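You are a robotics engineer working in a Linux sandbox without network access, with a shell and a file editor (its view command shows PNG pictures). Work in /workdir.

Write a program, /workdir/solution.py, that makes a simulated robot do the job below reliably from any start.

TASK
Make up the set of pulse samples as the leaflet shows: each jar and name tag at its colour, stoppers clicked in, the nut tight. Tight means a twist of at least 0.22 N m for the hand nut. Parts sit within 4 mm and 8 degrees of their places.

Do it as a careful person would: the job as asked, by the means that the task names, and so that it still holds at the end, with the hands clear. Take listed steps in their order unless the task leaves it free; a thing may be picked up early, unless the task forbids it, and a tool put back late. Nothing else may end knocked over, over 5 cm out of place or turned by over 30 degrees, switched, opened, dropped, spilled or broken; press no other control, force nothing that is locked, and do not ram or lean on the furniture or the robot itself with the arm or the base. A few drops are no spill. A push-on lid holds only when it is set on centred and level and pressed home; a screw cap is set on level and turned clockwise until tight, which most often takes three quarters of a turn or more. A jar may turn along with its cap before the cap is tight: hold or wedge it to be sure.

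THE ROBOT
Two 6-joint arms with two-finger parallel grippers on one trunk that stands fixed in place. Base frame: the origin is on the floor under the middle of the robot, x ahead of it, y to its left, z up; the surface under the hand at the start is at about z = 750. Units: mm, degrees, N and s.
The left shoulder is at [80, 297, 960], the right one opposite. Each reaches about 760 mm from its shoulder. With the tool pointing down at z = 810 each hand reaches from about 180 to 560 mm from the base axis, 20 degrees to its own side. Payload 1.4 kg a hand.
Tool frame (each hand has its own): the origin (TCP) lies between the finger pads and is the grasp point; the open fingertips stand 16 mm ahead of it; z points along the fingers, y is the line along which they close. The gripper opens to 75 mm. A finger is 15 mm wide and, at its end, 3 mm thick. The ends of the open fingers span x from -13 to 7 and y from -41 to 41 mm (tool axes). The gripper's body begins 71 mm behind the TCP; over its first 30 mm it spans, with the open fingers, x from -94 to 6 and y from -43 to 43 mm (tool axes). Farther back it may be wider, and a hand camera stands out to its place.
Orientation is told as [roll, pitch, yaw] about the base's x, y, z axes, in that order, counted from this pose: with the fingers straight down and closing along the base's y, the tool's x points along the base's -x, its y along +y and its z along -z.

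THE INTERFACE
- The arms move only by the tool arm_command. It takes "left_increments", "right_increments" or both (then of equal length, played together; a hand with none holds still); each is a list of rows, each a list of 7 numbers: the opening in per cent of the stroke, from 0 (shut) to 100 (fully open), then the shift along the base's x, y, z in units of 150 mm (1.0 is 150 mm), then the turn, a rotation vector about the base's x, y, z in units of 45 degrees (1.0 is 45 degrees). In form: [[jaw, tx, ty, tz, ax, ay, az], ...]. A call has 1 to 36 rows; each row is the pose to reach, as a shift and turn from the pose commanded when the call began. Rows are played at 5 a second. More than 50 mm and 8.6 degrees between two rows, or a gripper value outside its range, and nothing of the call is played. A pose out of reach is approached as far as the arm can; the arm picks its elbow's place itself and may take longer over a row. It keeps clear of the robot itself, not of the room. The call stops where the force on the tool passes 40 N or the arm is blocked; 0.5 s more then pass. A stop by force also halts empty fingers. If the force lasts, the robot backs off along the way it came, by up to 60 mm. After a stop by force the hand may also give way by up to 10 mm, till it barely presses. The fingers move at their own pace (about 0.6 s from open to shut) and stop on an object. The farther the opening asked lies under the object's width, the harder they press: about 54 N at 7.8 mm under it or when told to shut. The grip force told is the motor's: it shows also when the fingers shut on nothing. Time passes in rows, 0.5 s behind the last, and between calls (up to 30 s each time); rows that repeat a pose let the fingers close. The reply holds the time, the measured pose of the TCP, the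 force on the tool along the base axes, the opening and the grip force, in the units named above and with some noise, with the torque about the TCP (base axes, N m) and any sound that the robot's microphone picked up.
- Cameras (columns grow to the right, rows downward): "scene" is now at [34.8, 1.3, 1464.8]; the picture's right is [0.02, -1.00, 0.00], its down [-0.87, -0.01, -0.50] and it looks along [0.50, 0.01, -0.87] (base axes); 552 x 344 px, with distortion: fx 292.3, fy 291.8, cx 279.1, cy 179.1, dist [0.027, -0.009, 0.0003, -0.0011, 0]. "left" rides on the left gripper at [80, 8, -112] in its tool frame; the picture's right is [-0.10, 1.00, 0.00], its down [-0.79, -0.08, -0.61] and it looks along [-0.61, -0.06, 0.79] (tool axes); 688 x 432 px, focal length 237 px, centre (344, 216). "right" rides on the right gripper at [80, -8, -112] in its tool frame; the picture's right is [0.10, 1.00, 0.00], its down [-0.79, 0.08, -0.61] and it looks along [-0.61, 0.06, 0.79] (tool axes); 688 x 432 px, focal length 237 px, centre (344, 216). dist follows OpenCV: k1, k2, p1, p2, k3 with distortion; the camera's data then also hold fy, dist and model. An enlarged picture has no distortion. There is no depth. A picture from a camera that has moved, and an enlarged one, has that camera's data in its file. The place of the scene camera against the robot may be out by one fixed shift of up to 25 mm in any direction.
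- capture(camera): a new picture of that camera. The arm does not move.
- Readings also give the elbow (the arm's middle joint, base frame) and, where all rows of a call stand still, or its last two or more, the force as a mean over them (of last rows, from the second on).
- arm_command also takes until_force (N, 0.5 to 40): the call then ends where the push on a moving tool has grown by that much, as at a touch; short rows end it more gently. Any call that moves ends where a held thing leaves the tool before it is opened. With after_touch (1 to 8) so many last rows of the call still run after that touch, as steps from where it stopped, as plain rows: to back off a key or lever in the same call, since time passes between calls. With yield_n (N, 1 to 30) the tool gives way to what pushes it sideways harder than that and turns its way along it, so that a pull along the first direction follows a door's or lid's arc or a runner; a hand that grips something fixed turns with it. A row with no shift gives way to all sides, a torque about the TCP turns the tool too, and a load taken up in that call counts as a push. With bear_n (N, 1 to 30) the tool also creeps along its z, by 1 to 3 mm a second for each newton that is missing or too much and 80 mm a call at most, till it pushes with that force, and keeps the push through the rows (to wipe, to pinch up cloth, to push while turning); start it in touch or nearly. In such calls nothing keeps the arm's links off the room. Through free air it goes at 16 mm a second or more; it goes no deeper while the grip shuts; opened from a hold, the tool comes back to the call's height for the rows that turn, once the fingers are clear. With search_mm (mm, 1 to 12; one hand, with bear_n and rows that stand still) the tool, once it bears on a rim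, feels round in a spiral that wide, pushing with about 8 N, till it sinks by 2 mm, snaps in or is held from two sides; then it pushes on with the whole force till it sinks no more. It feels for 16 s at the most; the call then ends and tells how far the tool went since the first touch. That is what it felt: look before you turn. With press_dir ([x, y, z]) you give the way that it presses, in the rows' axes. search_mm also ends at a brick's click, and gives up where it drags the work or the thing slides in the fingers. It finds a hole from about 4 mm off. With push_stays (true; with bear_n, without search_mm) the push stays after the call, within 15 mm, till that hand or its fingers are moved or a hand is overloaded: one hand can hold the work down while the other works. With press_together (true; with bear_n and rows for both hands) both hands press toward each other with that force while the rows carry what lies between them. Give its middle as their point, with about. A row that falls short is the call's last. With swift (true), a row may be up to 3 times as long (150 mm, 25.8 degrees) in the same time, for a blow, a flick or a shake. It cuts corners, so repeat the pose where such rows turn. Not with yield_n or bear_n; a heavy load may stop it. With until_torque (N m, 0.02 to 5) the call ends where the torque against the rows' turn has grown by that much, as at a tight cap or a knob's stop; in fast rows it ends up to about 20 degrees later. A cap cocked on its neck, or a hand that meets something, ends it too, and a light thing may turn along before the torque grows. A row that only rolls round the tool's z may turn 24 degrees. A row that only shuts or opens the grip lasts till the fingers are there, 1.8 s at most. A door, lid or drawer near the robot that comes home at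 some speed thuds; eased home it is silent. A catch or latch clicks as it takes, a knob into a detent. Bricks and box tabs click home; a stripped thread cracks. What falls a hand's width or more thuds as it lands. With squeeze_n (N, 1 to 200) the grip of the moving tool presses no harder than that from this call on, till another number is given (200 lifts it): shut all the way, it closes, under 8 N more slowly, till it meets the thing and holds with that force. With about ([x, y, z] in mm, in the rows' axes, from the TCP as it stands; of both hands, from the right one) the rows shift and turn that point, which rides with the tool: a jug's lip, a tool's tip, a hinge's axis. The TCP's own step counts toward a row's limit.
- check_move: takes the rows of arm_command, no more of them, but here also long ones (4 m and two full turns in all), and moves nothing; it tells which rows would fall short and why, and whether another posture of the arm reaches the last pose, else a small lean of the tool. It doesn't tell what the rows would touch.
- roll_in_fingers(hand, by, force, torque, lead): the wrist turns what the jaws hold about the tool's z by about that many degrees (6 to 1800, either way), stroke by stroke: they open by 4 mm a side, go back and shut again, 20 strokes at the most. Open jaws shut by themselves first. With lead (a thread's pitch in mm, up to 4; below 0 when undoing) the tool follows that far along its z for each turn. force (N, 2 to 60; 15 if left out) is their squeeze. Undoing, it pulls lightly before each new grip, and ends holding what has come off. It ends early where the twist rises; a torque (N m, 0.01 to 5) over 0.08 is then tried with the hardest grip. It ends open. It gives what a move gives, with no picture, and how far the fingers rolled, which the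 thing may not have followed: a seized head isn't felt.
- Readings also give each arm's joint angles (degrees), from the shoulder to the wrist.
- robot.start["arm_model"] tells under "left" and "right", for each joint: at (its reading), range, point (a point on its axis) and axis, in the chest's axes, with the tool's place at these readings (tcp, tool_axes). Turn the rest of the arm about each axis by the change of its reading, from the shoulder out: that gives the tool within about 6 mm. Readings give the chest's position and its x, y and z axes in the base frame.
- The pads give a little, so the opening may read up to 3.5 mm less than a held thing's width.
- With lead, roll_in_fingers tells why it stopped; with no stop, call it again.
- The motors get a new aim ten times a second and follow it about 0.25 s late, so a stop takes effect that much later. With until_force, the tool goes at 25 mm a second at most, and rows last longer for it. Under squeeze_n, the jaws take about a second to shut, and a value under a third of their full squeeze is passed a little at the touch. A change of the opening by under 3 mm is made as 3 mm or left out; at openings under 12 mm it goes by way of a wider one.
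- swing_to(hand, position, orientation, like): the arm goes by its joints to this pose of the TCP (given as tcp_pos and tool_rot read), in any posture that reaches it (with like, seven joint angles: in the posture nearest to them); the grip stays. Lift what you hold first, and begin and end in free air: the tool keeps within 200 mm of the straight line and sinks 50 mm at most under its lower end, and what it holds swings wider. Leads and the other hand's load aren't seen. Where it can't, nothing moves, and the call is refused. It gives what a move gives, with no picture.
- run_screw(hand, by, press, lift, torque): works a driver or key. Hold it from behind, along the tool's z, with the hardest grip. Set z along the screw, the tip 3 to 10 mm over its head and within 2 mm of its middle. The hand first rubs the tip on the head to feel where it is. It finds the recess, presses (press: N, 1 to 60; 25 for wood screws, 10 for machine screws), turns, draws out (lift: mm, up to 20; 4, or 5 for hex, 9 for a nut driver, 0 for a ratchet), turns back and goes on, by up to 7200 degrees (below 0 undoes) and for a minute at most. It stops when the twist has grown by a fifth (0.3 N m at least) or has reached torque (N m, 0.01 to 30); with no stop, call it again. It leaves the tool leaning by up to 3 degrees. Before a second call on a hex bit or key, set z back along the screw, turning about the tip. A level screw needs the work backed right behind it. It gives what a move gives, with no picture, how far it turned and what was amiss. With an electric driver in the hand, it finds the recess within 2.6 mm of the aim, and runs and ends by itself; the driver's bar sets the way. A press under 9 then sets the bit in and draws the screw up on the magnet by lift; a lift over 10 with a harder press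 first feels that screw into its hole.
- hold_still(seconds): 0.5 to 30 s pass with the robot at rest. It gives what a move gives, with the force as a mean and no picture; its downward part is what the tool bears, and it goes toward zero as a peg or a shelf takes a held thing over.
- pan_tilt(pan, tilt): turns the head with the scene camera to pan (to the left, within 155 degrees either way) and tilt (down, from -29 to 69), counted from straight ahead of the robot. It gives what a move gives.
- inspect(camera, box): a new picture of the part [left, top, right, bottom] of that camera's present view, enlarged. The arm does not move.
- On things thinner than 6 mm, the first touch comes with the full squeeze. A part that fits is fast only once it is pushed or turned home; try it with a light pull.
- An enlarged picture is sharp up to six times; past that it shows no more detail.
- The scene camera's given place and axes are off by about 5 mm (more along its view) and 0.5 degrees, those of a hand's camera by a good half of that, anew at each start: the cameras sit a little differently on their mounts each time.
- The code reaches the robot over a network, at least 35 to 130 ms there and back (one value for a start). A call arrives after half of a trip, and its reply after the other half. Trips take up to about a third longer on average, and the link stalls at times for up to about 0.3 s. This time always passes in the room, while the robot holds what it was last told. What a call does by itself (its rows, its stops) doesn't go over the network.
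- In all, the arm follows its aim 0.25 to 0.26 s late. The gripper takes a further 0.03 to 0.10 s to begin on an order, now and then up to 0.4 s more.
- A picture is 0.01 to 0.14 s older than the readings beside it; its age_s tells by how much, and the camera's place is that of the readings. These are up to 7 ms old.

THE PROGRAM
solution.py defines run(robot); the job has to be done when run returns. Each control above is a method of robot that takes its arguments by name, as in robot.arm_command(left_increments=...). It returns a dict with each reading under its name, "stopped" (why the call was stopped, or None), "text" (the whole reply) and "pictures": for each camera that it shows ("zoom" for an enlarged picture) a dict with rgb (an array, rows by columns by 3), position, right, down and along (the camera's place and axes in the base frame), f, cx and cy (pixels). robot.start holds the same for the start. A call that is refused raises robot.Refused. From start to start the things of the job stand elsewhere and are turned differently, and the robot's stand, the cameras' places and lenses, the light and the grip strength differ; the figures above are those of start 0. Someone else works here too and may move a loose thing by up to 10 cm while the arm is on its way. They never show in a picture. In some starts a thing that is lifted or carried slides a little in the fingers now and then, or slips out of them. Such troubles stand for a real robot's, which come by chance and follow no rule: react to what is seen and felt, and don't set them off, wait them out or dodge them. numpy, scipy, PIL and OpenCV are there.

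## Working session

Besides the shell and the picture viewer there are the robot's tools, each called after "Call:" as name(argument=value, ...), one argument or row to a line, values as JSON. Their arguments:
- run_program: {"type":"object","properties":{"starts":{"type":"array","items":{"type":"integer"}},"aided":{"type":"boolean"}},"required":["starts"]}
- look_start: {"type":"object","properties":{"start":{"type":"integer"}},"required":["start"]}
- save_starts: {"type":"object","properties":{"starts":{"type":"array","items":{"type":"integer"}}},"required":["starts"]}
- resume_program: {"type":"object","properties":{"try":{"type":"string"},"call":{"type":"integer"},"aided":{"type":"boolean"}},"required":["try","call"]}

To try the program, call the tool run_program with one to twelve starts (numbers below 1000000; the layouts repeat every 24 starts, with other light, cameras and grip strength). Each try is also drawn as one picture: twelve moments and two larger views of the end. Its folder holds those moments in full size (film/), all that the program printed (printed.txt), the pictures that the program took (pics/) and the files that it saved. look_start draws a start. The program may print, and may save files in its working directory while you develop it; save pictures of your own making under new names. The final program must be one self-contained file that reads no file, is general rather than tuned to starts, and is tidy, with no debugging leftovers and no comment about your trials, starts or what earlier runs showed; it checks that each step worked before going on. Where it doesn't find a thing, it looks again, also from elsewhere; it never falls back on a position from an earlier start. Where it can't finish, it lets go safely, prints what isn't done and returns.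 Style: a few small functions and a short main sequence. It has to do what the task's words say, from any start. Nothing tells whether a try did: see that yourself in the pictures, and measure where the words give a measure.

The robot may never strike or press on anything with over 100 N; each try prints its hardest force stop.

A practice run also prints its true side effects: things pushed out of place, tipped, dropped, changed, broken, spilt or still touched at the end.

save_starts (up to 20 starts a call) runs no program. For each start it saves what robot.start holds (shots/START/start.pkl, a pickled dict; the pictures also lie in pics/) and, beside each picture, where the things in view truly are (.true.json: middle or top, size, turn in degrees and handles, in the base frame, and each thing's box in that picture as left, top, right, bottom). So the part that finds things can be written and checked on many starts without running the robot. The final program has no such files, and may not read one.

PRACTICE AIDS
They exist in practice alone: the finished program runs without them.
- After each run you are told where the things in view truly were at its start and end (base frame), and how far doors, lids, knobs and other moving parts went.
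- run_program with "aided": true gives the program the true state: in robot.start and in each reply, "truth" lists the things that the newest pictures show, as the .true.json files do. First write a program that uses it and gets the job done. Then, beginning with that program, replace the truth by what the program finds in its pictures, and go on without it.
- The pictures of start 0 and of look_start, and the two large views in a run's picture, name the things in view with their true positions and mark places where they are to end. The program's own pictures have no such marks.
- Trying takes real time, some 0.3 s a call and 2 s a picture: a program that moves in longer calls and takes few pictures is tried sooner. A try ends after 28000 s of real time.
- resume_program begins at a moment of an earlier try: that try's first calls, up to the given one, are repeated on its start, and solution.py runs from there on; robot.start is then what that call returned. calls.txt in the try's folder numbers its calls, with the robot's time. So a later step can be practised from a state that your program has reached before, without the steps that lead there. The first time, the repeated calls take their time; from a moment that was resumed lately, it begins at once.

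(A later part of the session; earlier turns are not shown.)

View /workdir/tmp/a.png

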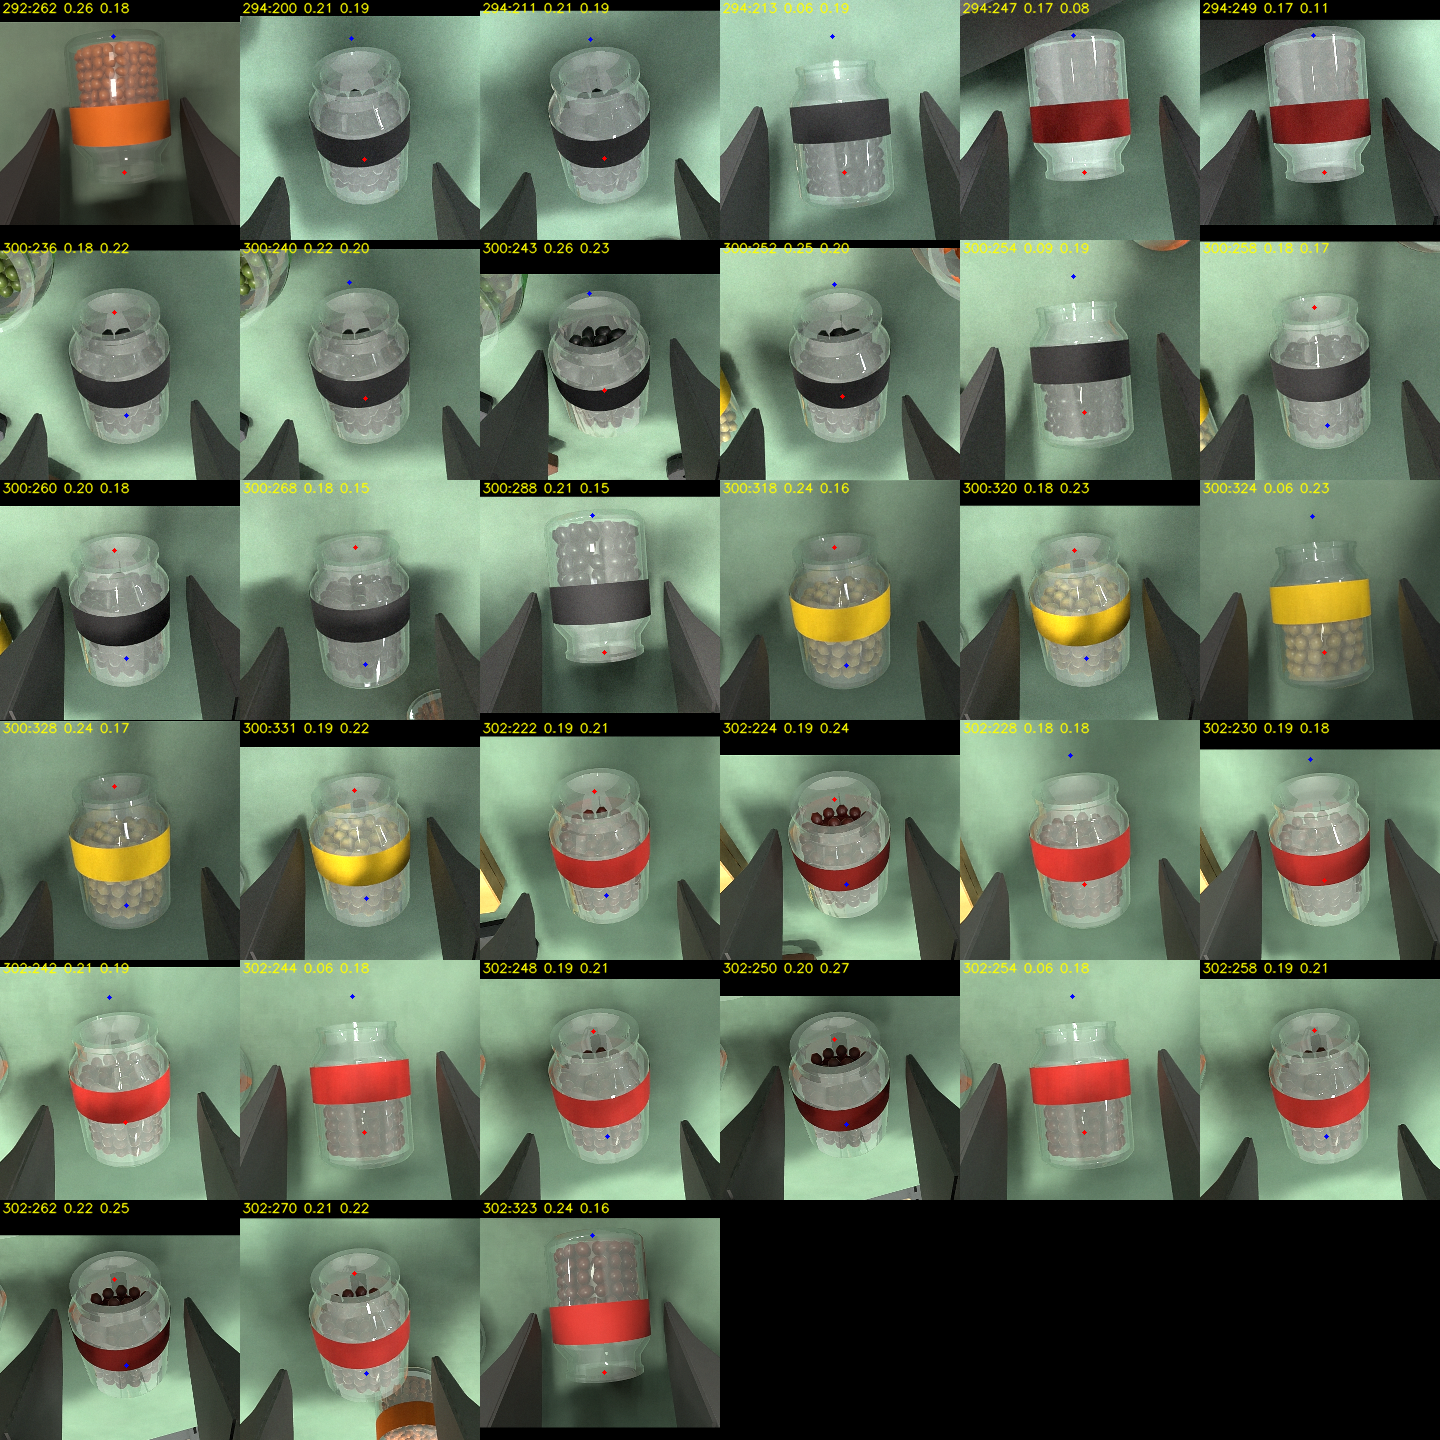

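```bash
cd /workdir && cp tmp/final_056.py solution.py && wc -l src/*.py dev.py && cat src/a_base.py src/b_vision.py
```

```text
  125 src/a_base.py
  338 src/b_vision.py
  205 src/b_z_parts.py
  327 src/c_arm.py
  116 src/d_scene.py
  104 src/e_bench.py
  100 src/f_plan.py
  234 src/g_carry.py
   67 src/h_nut.py
   74 src/i_main.py
  134 dev.py
 1824 total
"""Makes up the pulse sample set: jars, stoppers, name tags, keeper bar and hand nut.

Lengths are in mm and poses are 4x4 matrices. The pose of a part is that of the middle of its foot.
Each arm is calibrated by looking at the tray, and every grasp and fit is steered by its hand camera.
"""
from contextlib import suppress

import cv2
import numpy as np
from scipy.optimize import least_squares

TABLE = 750.0
TRAY_TOP = 769.5
COLOURS = ("black", "red", "green", "yellow", "white", "orange")
POCKET_Y = dict(zip(COLOURS, (182.0, 116.0, 50.0, -50.0, -116.0, -182.0)))
SLOT_X, SLOT_FLOOR, POCKET_FLOOR, BAR_TOP = -46.0, -12.0, -12.0, 64.0
RGB = dict(black=(52, 53, 55), red=(150, 50, 46), green=(62, 128, 62), yellow=(185, 152, 32),
           white=(195, 195, 190), orange=(190, 95, 35), wood=(165, 130, 72), flank=(100, 80, 38),
           mat=(85, 103, 91), slot=(55, 38, 15), brown=(92, 66, 56), finger=(35, 35, 35))
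PAD = 10.0  # the spot of the pads that is laid on a part lies this far ahead of the TCP
REACH = 750.0  # no hand gets at a part that stands farther from its shoulder
RELAY_COST = 10.0  # what setting a part down on its way costs in a plan
TIGHT, PITCH = 0.22, 1.25  # N m; mm a turn
DOWN = np.diag([-1.0, 1.0, -1.0, 1.0])
DEG = np.pi / 180


def DEBUG(*a):
    print(*a)


class Trouble(Exception):
    """A step that did not work."""


class Rethink(Exception):
    """A part has been seen to lie otherwise than was planned for."""


# ---------------------------------------------------------------- geometry

def pose(shift=(0, 0, 0), turn=(0, 0, 0)):
    """The pose with this shift and rotation vector."""
    result = np.eye(4)
    result[:3, :3] = cv2.Rodrigues(np.array(turn, float))[0]
    result[:3, 3] = shift
    return result


def at(x=0.0, y=0.0, z=0.0, yaw=0.0):
    return pose((x, y, z), (0, 0, yaw))


def rotvec(matrix):
    r = matrix[:3, :3]
    axis = np.array([r[2, 1] - r[1, 2], r[0, 2] - r[2, 0], r[1, 0] - r[0, 1]]) / 2
    sine = np.linalg.norm(axis)
    return axis * np.arctan2(sine, (np.trace(r) - 1) / 2) / max(sine, 1e-12)


def yaw_of(matrix):
    return np.arctan2(matrix[1, 0], matrix[0, 0])


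def inverse(matrix):
    return np.linalg.inv(matrix)


def apply(matrix, points):
    return np.asarray(points, float) @ matrix[:3, :3].T + matrix[:3, 3]


def gap(start, goal):
    """The shift and rotation vector that lead from one pose to another, in the outer frame."""
    return np.r_[goal[:3, 3] - start[:3, 3], rotvec(goal[:3, :3] @ start[:3, :3].T)]


def moved(start, step):
    result = pose(start[:3, 3] + step[:3], step[3:])
    result[:3, :3] = result[:3, :3] @ start[:3, :3]
    return result


def raised(matrix, height):
    return at(z=height) @ matrix


def withdrawn(tool, height):
    """A tool pose raised within the plane of its fingers, so that they keep clear of what lies between them."""
    way = np.array([0, 0, 1]) - tool[2, 1] * tool[:3, 1]
    return pose(way * height / way[2]) @ tool


def frame(axes, origin):
    """The pose whose axes come nearest to these three rounded ones."""
    u, _, v = np.linalg.svd(np.transpose(axes))
    result = pose(origin)
    result[:3, :3] = u @ v
    return result


def to_angles(matrix):
    r = matrix @ DOWN
    return np.degrees([np.arctan2(r[2, 1], r[2, 2]), -np.arcsin(r[2, 0]), yaw_of(r)])


def pointing(position, heading, tilt):
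    """A tool pose whose fingers point down, tilted forward along the heading."""
    return at(*position, heading) @ pose(turn=(0, -tilt, 0)) @ DOWN


def solid(where, half_x, half_y, radius, top):
    """An obstacle: an upright block with round corners that reaches up to top over a pose."""
    return [*where[:2, 3], yaw_of(where), half_x, half_y, radius, where[2, 3] + top]


def distances(solids, points):
    """The distance of each point (rows) from each obstacle (columns); below zero inside it."""
    x, y, yaw, half_x, half_y, radius, top = np.transpose(solids)
    dx, dy = points[:, :1] - x, points[:, 1:2] - y
    beside = np.hypot(np.maximum(np.abs(dx * np.cos(yaw) + dy * np.sin(yaw)) - half_x, 0),
                      np.maximum(np.abs(dy * np.cos(yaw) - dx * np.sin(yaw)) - half_y, 0)) - radius
    return np.maximum(beside, points[:, 2:] - top)


# ---------------------------------------------------------------- pictures

def shade(name):
    return np.log(np.array(RGB[name]) + 12.0)


def tint(colours):
    return colours @ (np.eye(3) - 1 / 3).astype(colours.dtype)


def log_colour(picture):
    return cv2.GaussianBlur(np.log(picture["rgb"].astype(np.float32) + 12), (0, 0), 0.7)


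def balance_of(picture):
    """What has to be added to a picture's log colour to give the mat its proper colour."""
    offsets = shade("mat") - log_colour(picture)[::4, ::4].reshape(-1, 3)
    greenish = offsets[np.abs(offsets @ [1, -1, 0] - 0.06) < 0.13]
    return np.median(greenish, 0) if len(greenish) > 100 else np.zeros(3)


def camera_pose(picture):
    return frame([picture["right"], picture["down"], picture["along"]], picture["position"])


def project(lens, points):
    """Pixels of points given in the camera's frame."""
    x, y = np.moveaxis(points[..., :2] / np.maximum(points[..., 2:], 1.0), -1, 0)
    if "dist" in lens:
        k1, k2, p1, p2, k3 = lens["dist"]
        r = np.minimum(x * x + y * y, 2.5)
        g = 1 + k1 * r + k2 * r ** 2 + k3 * r ** 3
        x, y = x * g + 2 * p1 * x * y + p2 * (r + 2 * x * x), y * g + p1 * (r + 2 * y * y) + 2 * p2 * x * y
    return np.stack([x * lens["f"] + lens["cx"], y * lens.get("fy", lens["f"]) + lens["cy"]], -1) - 0.5


def enlarge(robot, camera, middle, zoom):
    """An enlarged picture around a point given in the camera's frame."""
    lens = robot.start["pictures"][camera]
    size = np.array(lens["rgb"].shape[1::-1])
    half = size / zoom / 2
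    centre = np.clip(project(lens, middle), half, size - half)
    box = [int(round(v)) for v in np.r_[centre - half, centre + half]]
    return robot.inspect(camera=camera, box=box)["pictures"]["zoom"]


def finger_back(z):
    """How far the wedge of a finger reaches along the tool's x."""
    return np.interp(z, [-48, -35, -14, 16], [-94, -68, -38, -7])


def finger_thickness(z):
    return np.interp(z, [-48, -12, 16], [22, 7, 2.5])


class View:
    """A picture in log colour with its camera's pose; for a hand camera also the tool's pose and opening."""

    def __init__(self, picture, camera, balance=0.0, tool=None, opening=0.0):
        self.lens, self.camera, self.tool, self.opening = picture, camera, tool, opening
        self.image = (log_colour(picture) + balance).astype(np.float32)
        self.eye, self.inward, self.faces, self.screens = camera[:3, 3], inverse(camera), {}, []

    def face(self, colour):
        """A map of how far each pixel has this colour, in light or in shade."""
        if colour not in self.faces:
            seen, wanted = tint(self.image), tint(shade(colour)).astype(np.float32)
            light = self.image.mean(-1) - shade("mat").mean()
            if colour == "black":
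                member = np.exp(-((seen - wanted) ** 2).sum(-1) / 0.03) * np.clip((-0.2 - light) / 0.25, 0, 1)
            elif colour == "white":
                member = np.interp(np.linalg.norm(seen - wanted, axis=-1), [0.05, 0.12], [1, 0])
                member = np.maximum(member * np.clip((0.4 + light) / 0.25, 0, 1), member ** 0.3 * (light > 0.4))
            else:
                along = seen @ wanted / (wanted @ wanted)
                across = ((seen - along[..., None] * wanted) ** 2).sum(-1) / (wanted @ wanted + 0.1)
                member = np.exp(-across / 0.06) * np.interp(along, [0.5, 0.7, 1.8, 2.2], [0, 1, 1, 0])
            self.faces[colour] = member.astype(np.float32)
        return self.faces[colour]

    def pixels(self, points):
        return project(self.lens, apply(self.inward, points))

    def scale(self, point):
        """Pixels to the millimetre at a point."""
        return self.lens["f"] / max(apply(self.inward, point)[2], 30.0)

    def sample(self, pixels, image=None):
        image = self.image if image is None else image
        grid = pixels.astype(np.float32)
        return cv2.remap(image, grid[..., 0], grid[..., 1], cv2.INTER_LINEAR, borderMode=cv2.BORDER_REPLICATE)

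    def mind(self, solids, point):
        """Notes the round obstacles that may hide what lies about a point."""
        near = distances(solids, np.linspace(self.eye, point, 12)).min(0) < 35
        self.screens = solids[near & (solids[:, 4] == 0)]

    def shows(self, points):
        """Which points are inside the picture and behind neither an obstacle nor the gripper."""
        pixels = self.pixels(points)
        seen = (pixels > 3).all(-1) & (pixels < np.array(self.image.shape[1::-1]) - 4).all(-1)
        seen &= apply(self.inward, points)[..., 2] > 20
        if len(self.screens):
            spots = np.linspace(self.eye, points, 32)[2:-1].reshape(-1, 3)
            seen &= distances(self.screens, spots).reshape(29, len(points), -1).min((0, 2)) > 1.5
        if self.tool is not None:
            eye, ends = apply(inverse(self.tool), self.eye), apply(inverse(self.tool), points)
            for level in (-90, -75, -62, -50, -40, -30, -22, -15, -8, -2, 4, 9, 13, 17):
                share = (level - eye[2]) / np.maximum(ends[..., 2] - eye[2], 1e-3)
                x, y, _ = np.moveaxis(eye + share[..., None] * (ends - eye), -1, 0)
                side = np.abs(y) - self.opening / 2
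                solid = (side > 1.5) & (side < finger_thickness(level) + 3) if level > -60 else side < 25
                seen &= ~(solid & (share < 1) & (x < 8) & (x > finger_back(level) - 2))
        return seen


# ---------------------------------------------------------------- outlines and their fit

def arc(centre, radius, count, first=0.0, last=360.0, outward=1):
    """Edge points, each with its tangent and the way out of the face that it bounds."""
    angle = np.radians(first + (last - first) * (np.arange(count) + 0.5) / count)
    ray = np.c_[np.cos(angle), np.sin(angle), 0 * angle]
    return np.stack([np.array(centre) + radius * ray, np.cross([0, 0, 1], ray), outward * ray], 1)


def line(first, last, outward, count):
    first, along = np.array(first, float), np.subtract(last, first)
    return np.array([(first + along * (k + 0.5) / count, along / np.linalg.norm(along), outward)
                     for k in range(count)])


def between(edges, inside, outside):
    """Edges with the change of colour that is to be met across them."""
    change = np.broadcast_to(shade(outside) - shade(inside), (len(edges), 1, 3))
    return np.concatenate([edges, change], 1)


def flanks(radius, low, high, eye):
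    """The two upright edges of a cylinder as an eye sees it."""
    toward, spread = np.arctan2(eye[1], eye[0]), np.arccos(min(radius / np.hypot(*eye[:2]), 1))
    rays = [np.array([np.cos(angle), np.sin(angle), 0]) for angle in (toward - spread, toward + spread)]
    return np.concatenate([line(radius * ray + [0, 0, low], radius * ray + [0, 0, high], ray, int(high - low) // 2 + 1)
                           for ray in rays])


def turned_outline(profile, eye, creases):
    """The silhouette, or all edges in sight, of a turned body with this profile of (radius, height) pairs."""
    corners = np.array([(0, 0), *profile, (0, profile[-1][1])], float)
    steps = np.diff(corners, axis=0)
    normals = steps[:, ::-1] * [1, -1] / np.linalg.norm(steps, axis=1)[:, None]
    parts = [flanks(r, low + 0.5, high - 0.5, eye) for (r, low), (s, high) in zip(profile, profile[1:]) if r == s]
    for (radius, height), (outward, upward) in zip(profile, normals[:-1] + normals[1:]):
        parts.append(arc((0, 0, height), radius, int(3 * radius), outward=outward))
        parts[-1][:, 2, 2] = upward
    edges = np.concatenate(parts)
    beside = edges[:, 0] + 0.25 * edges[:, 2]
    rays = (beside - eye) / np.linalg.norm(beside - eye, axis=1)[:, None]
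    spots = beside + np.arange(-35, 0.1 if creases else 35, 0.5)[:, None, None] * rays
    inside = np.hypot(spots[..., 0], spots[..., 1]) < np.interp(spots[..., 2], *corners[1:-1].T[::-1], 0, 0)
    return edges[~inside.any(0)]


def block_outline(low, high, eye, corner, creases):
    """The silhouette, or all edges in sight, of a block between two corners; the edges' ends are left out."""
    bounds, parts = np.array([low, high], float), []
    facing = [eye < bounds[0], eye > bounds[1]]
    for axis, (a, b) in enumerate(((1, 2), (0, 2), (0, 1))):
        length = high[axis] - low[axis] - 2 * corner
        for i, j in np.ndindex(2, 2):
            if 0 < int(facing[i][a]) + int(facing[j][b]) < 2 + creases and length > 0:
                ends, outward = bounds + [[corner], [-corner]], np.zeros(3)
                ends[:, a], ends[:, b], outward[[a, b]] = bounds[i, a], bounds[j, b], (2 * i - 1, 2 * j - 1)
                parts.append(line(*ends, outward, int(2.5 * length ** 0.6)))
    return np.concatenate(parts)


def tray_outline():
    parts = [between(line((34.4, -212, 0), (34.4, 212, 0), (1, 0, 0), 50), "wood", "mat"),
             between(line((-60.9, -212, -0.9), (-60.9, 212, -0.9), (-1, 0, 0), 60), "wood", "flank")]
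    for colour, y in POCKET_Y.items():
        parts += [between(arc((0, y, 0), 30.85, 48), colour, "wood"),
                  between(arc((0, y, 0.1), 25.15, 24), "wood", colour)]
        for s in (1, -1):
            x, end = SLOT_X + 3.2 * s, y + 22.85 * s
            parts += [between(line((x, y - 20, -0.7), (x, y + 20, -0.7), (s, 0, 0), 10), "slot", "wood"),
                      between(line((-48, end, -0.7), (-44, end, -0.7), (0, s, 0), 3), "slot", "wood")]
    parts += [between(line((-52, 221.8 * s, -0.5), (26, 221.8 * s, -0.5), (0, s, 0), 16), "wood", "mat")
              for s in (1, -1)]
    return np.concatenate(parts)


def finger_outline():
    """The outline of the fully opened fingers, in the tool's frame."""
    parts = []
    for s in (1, -1):
        parts += [line((5.5, 40.9 * s, 14), (5.5, 45.1 * s, -9.5), (0, s, 0), 14),
                  line((5.5, 46.1 * s, -13.1), (5.3, 57.2 * s, -39.3), (0, s, 0), 14),
                  line((5.5, 39.3 * s, 15.9), (5.5, 40.2 * s, 15.9), (0, 0, 1), 4),
                  line((-8.7, 38.1 * s, 14.6), (-37, 39.6 * s, -13.4), (0, -s, 0), 14)]
    return between(np.concatenate(parts), "finger", "mat")


TRAY = tray_outline()


def drawn(view, outline, where):
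    """Pixels, outward normals in the picture and visibility of an outline at a pose."""
    points = apply(where, outline[:, 0])
    pixels = view.pixels(points)
    along, out = (view.pixels(points + 0.1 * outline[:, k] @ where[:3, :3].T) - pixels for k in (1, 2))
    normals = np.c_[along[:, 1], -along[:, 0]]
    normals *= np.sign((normals * out).sum(1, keepdims=True)) / (np.linalg.norm(normals, axis=1)[:, None] + 1e-12)
    return pixels, normals, view.shows(points)


def likeness(change, wanted):
    """How much of the wanted change of colour a change holds, less what it holds besides."""
    size = np.linalg.norm(wanted, axis=-1)
    along = (change * wanted).sum(-1) / size
    return (along - np.sqrt(np.maximum((change ** 2).sum(-1) - along ** 2, 0))) / size


def contrast(change):
    return np.sqrt((change ** 2).sum(-1) + 5 * (tint(change) ** 2).sum(-1))


def stepping_out(change, inner, outer):
    """How well a change of colour fits the edge of a face, given how far either side has the face's colour."""
    return np.tanh(contrast(change) / 0.45) * inner * (1 - 0.5 * outer)


def find_edges(view, pixels, normals, wanted, reach, face=None):
    """Where the edge lies along each normal, and whether it is a clear one.

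    An edge is a step out of a face, given a map of its colour; else the wanted change of colour; else any step.
    """
    steps = np.arange(-2 * int(reach + 3), 2 * int(reach + 3) + 1) / 2
    spots = pixels[:, None] + steps[:, None] * normals[:, None]
    profile = view.sample(spots)
    change = profile[:, 6:] - profile[:, :-6]
    if face is not None:
        member = view.sample(spots, face)
        score = stepping_out(change, member[:, :-6], member[:, 6:])
    elif wanted.size:
        score = np.minimum(likeness(change, wanted), 1.2)
    else:
        score = contrast(change)
        score = np.tanh(score / 0.16 - 0.3) * (score == cv2.dilate(score, np.ones((1, 7))))
    best = np.argmax(score * (1 - 0.3 * (steps[3:-3] / reach) ** 2), 1)
    rows = np.arange(len(best))
    slope = (np.diff(np.exp(profile), axis=1) * change[rows, best][:, None]).sum(2)
    middles = steps[:-1] + 0.25
    weight = np.maximum(slope, 0) ** 2 * (np.abs(middles - steps[best + 3][:, None]) < 2.1)
    return (weight * middles).sum(1) / (weight.sum(1) + 1e-9), score[rows, best] > 0.2


def fit(view, outline, guess, spread, reaches=(8, 5, 3, 2), face=None, start=None):
    """The pose at which an outline lies on the picture's edges, and the share and number of points that do.

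    spread tells how far each of the guess's six freedoms may be off (mm, degrees), in the thing's own axes.
    """
    stiffness = (0.5 / (np.array(spread, float) * [1, 1, 1, DEG, DEG, DEG])) ** 2
    where, good, seen = guess if start is None else start, np.zeros(0), np.zeros(0)
    for reach in reaches:
        pixels, normals, seen = drawn(view, outline, where)
        if seen.sum() < 10:
            return guess, 0.0, 0
        offset, clear = find_edges(view, pixels[seen], normals[seen], outline[seen, 3:], reach, face)
        targets = (pixels[seen] + offset[:, None] * normals[seen])[clear]
        normals, points = normals[seen][clear], outline[seen, 0][clear]
        for _ in range(4):
            now = view.pixels(apply(where, points))
            error = ((targets - now) * normals).sum(1)
            pull = np.transpose([((view.pixels(apply(where, points + 0.1 * axis)) - now) * normals).sum(1) * 10
                                 for axis in np.eye(3)])
            rows = np.c_[pull, np.cross(points, pull)]
            weight = 1 / (1 + (error / (0.25 * reach)) ** 2) ** 2
            drift = inverse(guess) @ where
            step = np.linalg.solve(rows.T @ (rows * weight[:, None]) + np.diag(stiffness),
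                                   rows.T @ (error * weight) - stiffness * np.r_[drift[:3, 3], rotvec(drift)])
            where = where @ pose(step[:3], step[3:])
        good = np.abs(error) < 0.45 * reach
    return where, good.sum() / max(seen.sum(), 36), int(good.sum())


def scores(view, outline, poses, face=None):
    """How well an outline lies on the picture's edges at each of these poses."""
    middle = poses[len(poses) // 2]
    _, normals, seen = drawn(view, outline, middle)
    if seen.sum() < 10:
        return np.zeros(len(poses))
    keep = np.flatnonzero(seen)[::seen.sum() // (240 if outline.shape[1] > 3 else 80) + 1]
    pixels = view.pixels(outline[keep, 0] @ poses[:, :3, :3].transpose(0, 2, 1) + poses[:, None, :3, 3])
    offset = normals[keep] * max(1.7, 1.3 * view.scale(middle[:3, 3]))
    inner, outer = pixels - offset, pixels + offset
    change = view.sample(outer) - view.sample(inner)
    if face is not None:
        return stepping_out(change, view.sample(inner, face), view.sample(outer, face)).mean(1)
    if outline.shape[1] > 3:
        return np.clip(likeness(change, outline[keep, 3]), 0, 0.6).mean(1)
    along = offset[:, ::-1] * [1, -1]
    grain = contrast(view.sample(pixels + along) - view.sample(pixels - along))
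    return np.tanh((contrast(change) - grain) / 0.25).mean(1)


def best_of(view, outline, poses, face=None):
    """The one of these poses at which an outline lies best on the picture's edges, and its score."""
    score = scores(view, outline, poses, face)
    return poses[score.argmax()], score.max()


def around(guess, xs=(0,), ys=(0,), zs=(0,), turns=((0, 0, 0),)):
    """Poses on a grid round a guess, in its own axes."""
    shifts = np.stack(np.meshgrid(xs, ys, zs, indexing="ij"), -1).reshape(-1, 3)
    poses = np.repeat([pose(turn=turn) for turn in turns], len(shifts), 0)
    poses[:, :3, 3] = np.tile(shifts, (len(turns), 1))
    return guess @ poses


def span(half, step):
    return np.arange(-(half // step), half // step + 1) * step


def swivel(view, outline, guess, reach):
    """The guess, turned about the camera by up to reach degrees to where the outline matches best."""
    grid, found = span(reach, 160 / view.lens["f"]) * DEG, []
    for roll in span(reach, 1.5) * DEG:
        turns = np.array([pose(turn=(a, b, roll)) for a in grid for b in grid])
        found.append(best_of(view, outline, view.camera @ turns @ view.inward @ guess))
    return max(found, key=lambda entry: entry[1])[0]


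def shuffle(view, outline, guess):
    """The guess, moved over the table to where the outline matches best."""
    turns = [(0, 0, turn * DEG) for turn in span(3, 1)]
    return best_of(view, outline, around(guess, span(20, 2), span(20, 2), turns=turns))[0]
```

```bash
cd /workdir && cat src/b_z_parts.py
```

```text
# ---------------------------------------------------------------- the parts

class Part:
    """A part of the set. Its class tells its shape, how it is held and how it is fitted."""

    round, zoom, aim_zoom, weight, slide = True, 2.8, 2.0, 0.0, 12
    leeway, slack, fussy, stand_off, steady, creep, plain = 1.8, 2, 2, (0, 0, 0), True, 0.5, 0.55
    roughly = (0,)  # turns (degrees) to try when looking for it

    def __init__(self, name, colour, home):
        self.name, self.colour, self.home = name, colour, home
        self.pose, self.fallen, self.handled, self.done = None, None, False, False

    def outline(self, eye, close, held):
        return turned_outline(self.profile, eye, close)

    def solids(self, where):
        return [solid(where, 0, 0, radius, top) for radius, top in self.tiers]

    def grip(self, tilt, heading=0.0, lean=0.0, along=0.0):
        """The tool's pose in the part's frame, with the pads on the part and the fingertips over its ledge."""
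        turn = pose(turn=(0, -lean * DEG, 0)) @ pointing((0, 0, 0), heading * DEG, tilt * DEG) @ at(z=-PAD)
        tips = apply(turn, [(x, side * (self.width / 2 + self.play), 16) for x in (-7, 6) for side in (1, -1)])
        return at(0, along, max(self.waist, self.ledge + 1.7 - tips[:, 2].min())) @ turn

    def grips(self, side):
        """The ways to hold it, each after its cost."""
        return [(abs(tilt - 15) ** 1.5 / 12, self.grip(tilt))
                for tilt in (15, 10, 20, 5, 25, 0, 30, 35, 40, -15, 44, 48, 52, 55)]

    def underside(self):
        """Points round its foot."""
        _, _, _, half_x, half_y, radius, _ = self.solids(np.eye(4))[0]
        return np.array([(x, y, 0) for x in (-half_x - radius, 0, half_x + radius)
                         for y in np.linspace(-1, 1, int(half_y) // 10 + 3) * (half_y + radius)])

    def stand(self, where):
        """What it is kept on, as obstacles."""
        return []

    def find(self, view, guess, reach):
        """Its pose, standing within reach of a guess, and a score for how clear it is; by its colour from afar."""
        poses = around(guess, span(reach, 2), span(reach, 2), turns=[(0, 0, turn * DEG) for turn in self.roughly])
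        face, pixel = view.face(self.colour), view.scale(guess[:3, 3])
        where, _ = best_of(view, self.outline(apply(inverse(guess), view.eye), False, False), poses, face)
        outline = self.outline(apply(inverse(where), view.eye), False, False)
        spread = (5, 5, 0.03, 0.02, 0.02, 0.01 if self.round else 5)
        where, _, _ = fit(view, outline, where, spread, (2 + 1.5 * pixel, 2 + 0.6 * pixel, 2), face)
        return where, best_of(view, outline, where[None], face)[1]

    def locate(self, view, guess, spread, poses, held=False):
        """Its pose in a close view, fitted from the likeliest of these poses, and the share of its edges that show."""
        score = scores(view, self.outline(apply(inverse(guess), view.eye), True, held), poses)
        pixel, found = view.scale(guess[:3, 3]), []
        corners = poses @ np.transpose([(0, self.width / 2, 0, 1), (0, -self.width / 2, self.height, 1)])
        places = view.pixels(corners.transpose(0, 2, 1)[..., :3])
        while len(found) < 10 and score.max() > -1:
            start = poses[score.argmax()]
            score[np.linalg.norm(places - places[score.argmax()], axis=2).max(1) < 1.3 * pixel] = -1
            outline = self.outline(apply(inverse(start), view.eye), True, held)
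            where, share, _ = fit(view, outline, guess, spread, (2 + 1.2 * pixel, 2 + 0.6 * pixel, 3, 2.5), start=start)
            drift = gap(np.eye(4), inverse(guess) @ where) / np.repeat([1, DEG], 3) / spread
            found.append((share + 0.5 * scores(view, outline, where[None])[0] - 0.004 * drift @ drift, where, share))
        return max(found, key=lambda entry: entry[0])[1:]

    def spot(self, view, guess, reach):
        """Its pose and score in a close view, where it stands upright within reach of a guess."""
        turns = [(0, 0, turn * DEG / 2) for turn in self.roughly]
        poses = around(guess, span(reach, 2), span(reach, 2), span(4, 2), turns)
        return self.locate(view, guess, (8, 8, 1, 0.1, 0.1, 0.01 if self.round else 8), poses)


class Jar(Part):
    tiers, width, height, foot = ((22.5, 50), (18, 62)), 45, 62, 0
    rank, clear, room = 3, 0.28, 14
    waist, ledge, play, entry, weight, leeway, slide = 35, 0, 7, 12, 0.8, 5, 24

    def outline(self, eye, close, held):
        toward = np.arctan2(eye[1], eye[0]) / DEG
        rims = [arc((0, 0, height), 22.5, 36, toward - 72, toward + 72) for height in (29.5, 45.2)]
        rims[0][:, 2], rims[1][:, 2] = (0, 0, -1), (0, 0, 1)
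        mouth = [arc((0, 0, 62), 18.25, 48), arc((0, 0, 62), 14.5, 40)] if close else []
        return np.concatenate([*rims, *mouth, flanks(22.5, 30.5, 44.4, eye), flanks(22.5, 31, 44, eye)])

    def spot(self, view, guess, reach):
        """As for any part, but a jar whose band has another colour scores nothing."""
        where, share = super().spot(view, guess, reach)
        toward = np.arctan2(*apply(inverse(where), view.eye)[1::-1]) / DEG
        band = view.pixels(apply(where, arc((0, 0, 37.4), 22.5, 24, toward - 60, toward + 60)[:, 0]))
        strange = np.linalg.norm(tint(view.sample(band[None])[0] - shade(self.colour)), axis=1)
        return where, share * (np.percentile(strange, 20) < 0.3)


class FallenJar(Part):
    """A jar on its side. Its own frame is level, in the middle of the band, with y toward the mouth."""

    round, roughly = False, (-8, 0, 8)
    width, height, foot = 45, 22.5, 22.5
    clear, room = 0.35, 14
    waist, ledge, play, entry, weight, leeway = -2, -21, 7, 0, 0.8, 3
    lie = pose((0, -37.4, 0), (-90 * DEG, 0, 0))  # the jar's pose in this frame

    def __init__(self, jar):
        super().__init__("fallen " + jar.name, jar.colour, jar.home)
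        self.jar = jar

    def outline(self, eye, close, held):
        edges = self.jar.outline(apply(inverse(self.lie), eye), False, held) @ self.lie[:3, :3].T
        return edges + [self.lie[:3, 3], (0, 0, 0), (0, 0, 0)]

    def solids(self, where):
        return [solid(where, 22.5, 38, 0, 22.5)]

    def underside(self):
        return np.concatenate([super().underside() + (0, 0, 22.5), super().underside() - (0, 0, 22.5)])

    def grips(self, side):
        return [(abs(lean) / 8 + abs(tilt) / 15, self.grip(tilt, heading, lean)) for lean in (0, 20, -20, 30, -30)
                for tilt in (0, 15, 30, -30, -35, -40) for heading in ((90,) if tilt < 0 else (90, -90))]

    def filling(self, view, where):
        """How much the picture looks like beans, warmer and grainier than the mat, where this pose would have them."""
        x, _, z = apply(inverse(where), view.eye)
        angles = np.arctan2(z, x) + span(48, 8) * DEG
        spots = [[(18 * np.cos(angle), y, 18 * np.sin(angle)) for angle in angles] for y in range(-32, -19, 2)]
        colours = view.sample(view.pixels(apply(where, spots))) - shade("mat")
        grain = sum(np.median(np.abs(np.diff(colours.mean(-1), axis=axis))) for axis in (0, 1))
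        return np.clip(np.median(colours @ [1, -1, 0]), 0, 0.12) + grain

    def way_round(self, view, where, doubt=0.0):
        """This pose or, if the beans show at the other end by more than the doubt, the reverse one."""
        reverse = where @ at(yaw=np.pi)
        return reverse if self.filling(view, reverse) > self.filling(view, where) + doubt else where

    def find(self, view, guess, reach):
        found = [Part.find(self, view, guess @ at(yaw=yaw * DEG), reach) for yaw in range(0, 180, 20)]
        where, score = max(found, key=lambda entry: entry[1])
        return self.way_round(view, where), score

    def spot(self, view, guess, reach):
        where, share = super().spot(view, guess, reach)
        return self.way_round(view, where, 0.03), share


class Stopper(Part):
    profile = ((13.2, 0.5), (13.9, 1.6), (13.9, 9), (18.25, 9), (18.25, 12.5), (10.9, 12.8), (10.9, 26.8), (8.1, 29.6))
    tiers, width, height, foot = ((18.5, 13), (10.8, 30)), 21.6, 30, 0
    rank, clear, room, plain = 2, 0.55, 10, 0.33
    waist, ledge, play, entry, slack = 22, 13.5, 7, 9, 3.5


class Nut(Part):
    profile = ((9, 0), (9, 5.6), (17.65, 5.6), (17.65, 14.6), (16.85, 15.7))
    tiers, width, height, foot = ((17.5, 16),), 35, 16, 0
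    rank, clear, room = 4, 0.35, 10
    waist, ledge, play, entry, slack, fussy = 10.5, 1.5, 7, 10, 4, 10

    def outline(self, eye, close, held):
        edges = turned_outline(self.profile, eye, close)
        if not close:
            return edges
        return np.concatenate([edges[edges[:, 0, 2] != 14.6], arc((0, 0, 15.7), 4.2, 36, outward=-1)])


class Tag(Part):
    round, roughly = False, (-8, 0, 8)
    width, height, foot = 44, 36, 4
    rank, clear, room = 1, 0.5, 1
    waist, ledge, play, entry, leeway, steady, creep = 27, 14, 5, 12, 3, False, 1.3

    def outline(self, eye, close, held):
        edges = block_outline((-2.5, -21.4, 0.7 if held else 14), (2.5, 21.4, 35.3), eye, 1, close and not held)
        return edges if held else edges[edges[:, 0, 2] > 14.1]

    def solids(self, where):
        return [solid(where, 2.5, 22, 0, 36)]

    def stand(self, where):
        return [solid(where, 20, 33, 0, 13)]


class Bar(Part):
    round, roughly, zoom, aim_zoom = False, (-1, 0, 1), 1.2, 1.1
    width, height, foot = 40, 10, 14
    rank, clear, room = 0, 0.4, 0
    waist, ledge, play, entry, weight, leeway, fussy, stand_off = 3.5, -13.4, 5, 28, 1.0, 1, 1, (55, 0, 6)

    def outline(self, eye, close, held):
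        holes = [arc((0, y, 10), 13.4, 24, outward=-1) for y in POCKET_Y.values()]
        return np.concatenate([block_outline((-20, -212, 0), (20, 212, 10), eye, 7, close), *holes,
                               arc((0, 0, 10), 4.9, 16, outward=-1)])

    def solids(self, where):
        return [solid(where, 20, 212, 0, 10)]

    def grips(self, side):
        return sorted([(tilt ** 2 / 250 + lean / 8 + max(lean - 14, 0) * 1.5 + along / 15,
                        self.grip(tilt, -90 * side, lean, along * side))
                       for tilt in (10, 20, 30) for lean in (0, 8, 11, 14, 17, 20, 23)
                       for along in (0, 25, 50, 133, 149)], key=lambda entry: entry[0])

    def stand(self, where):
        return [solid(where @ at(y=y), 30, 7, 0, 6) for y in (-82, 82)]
```

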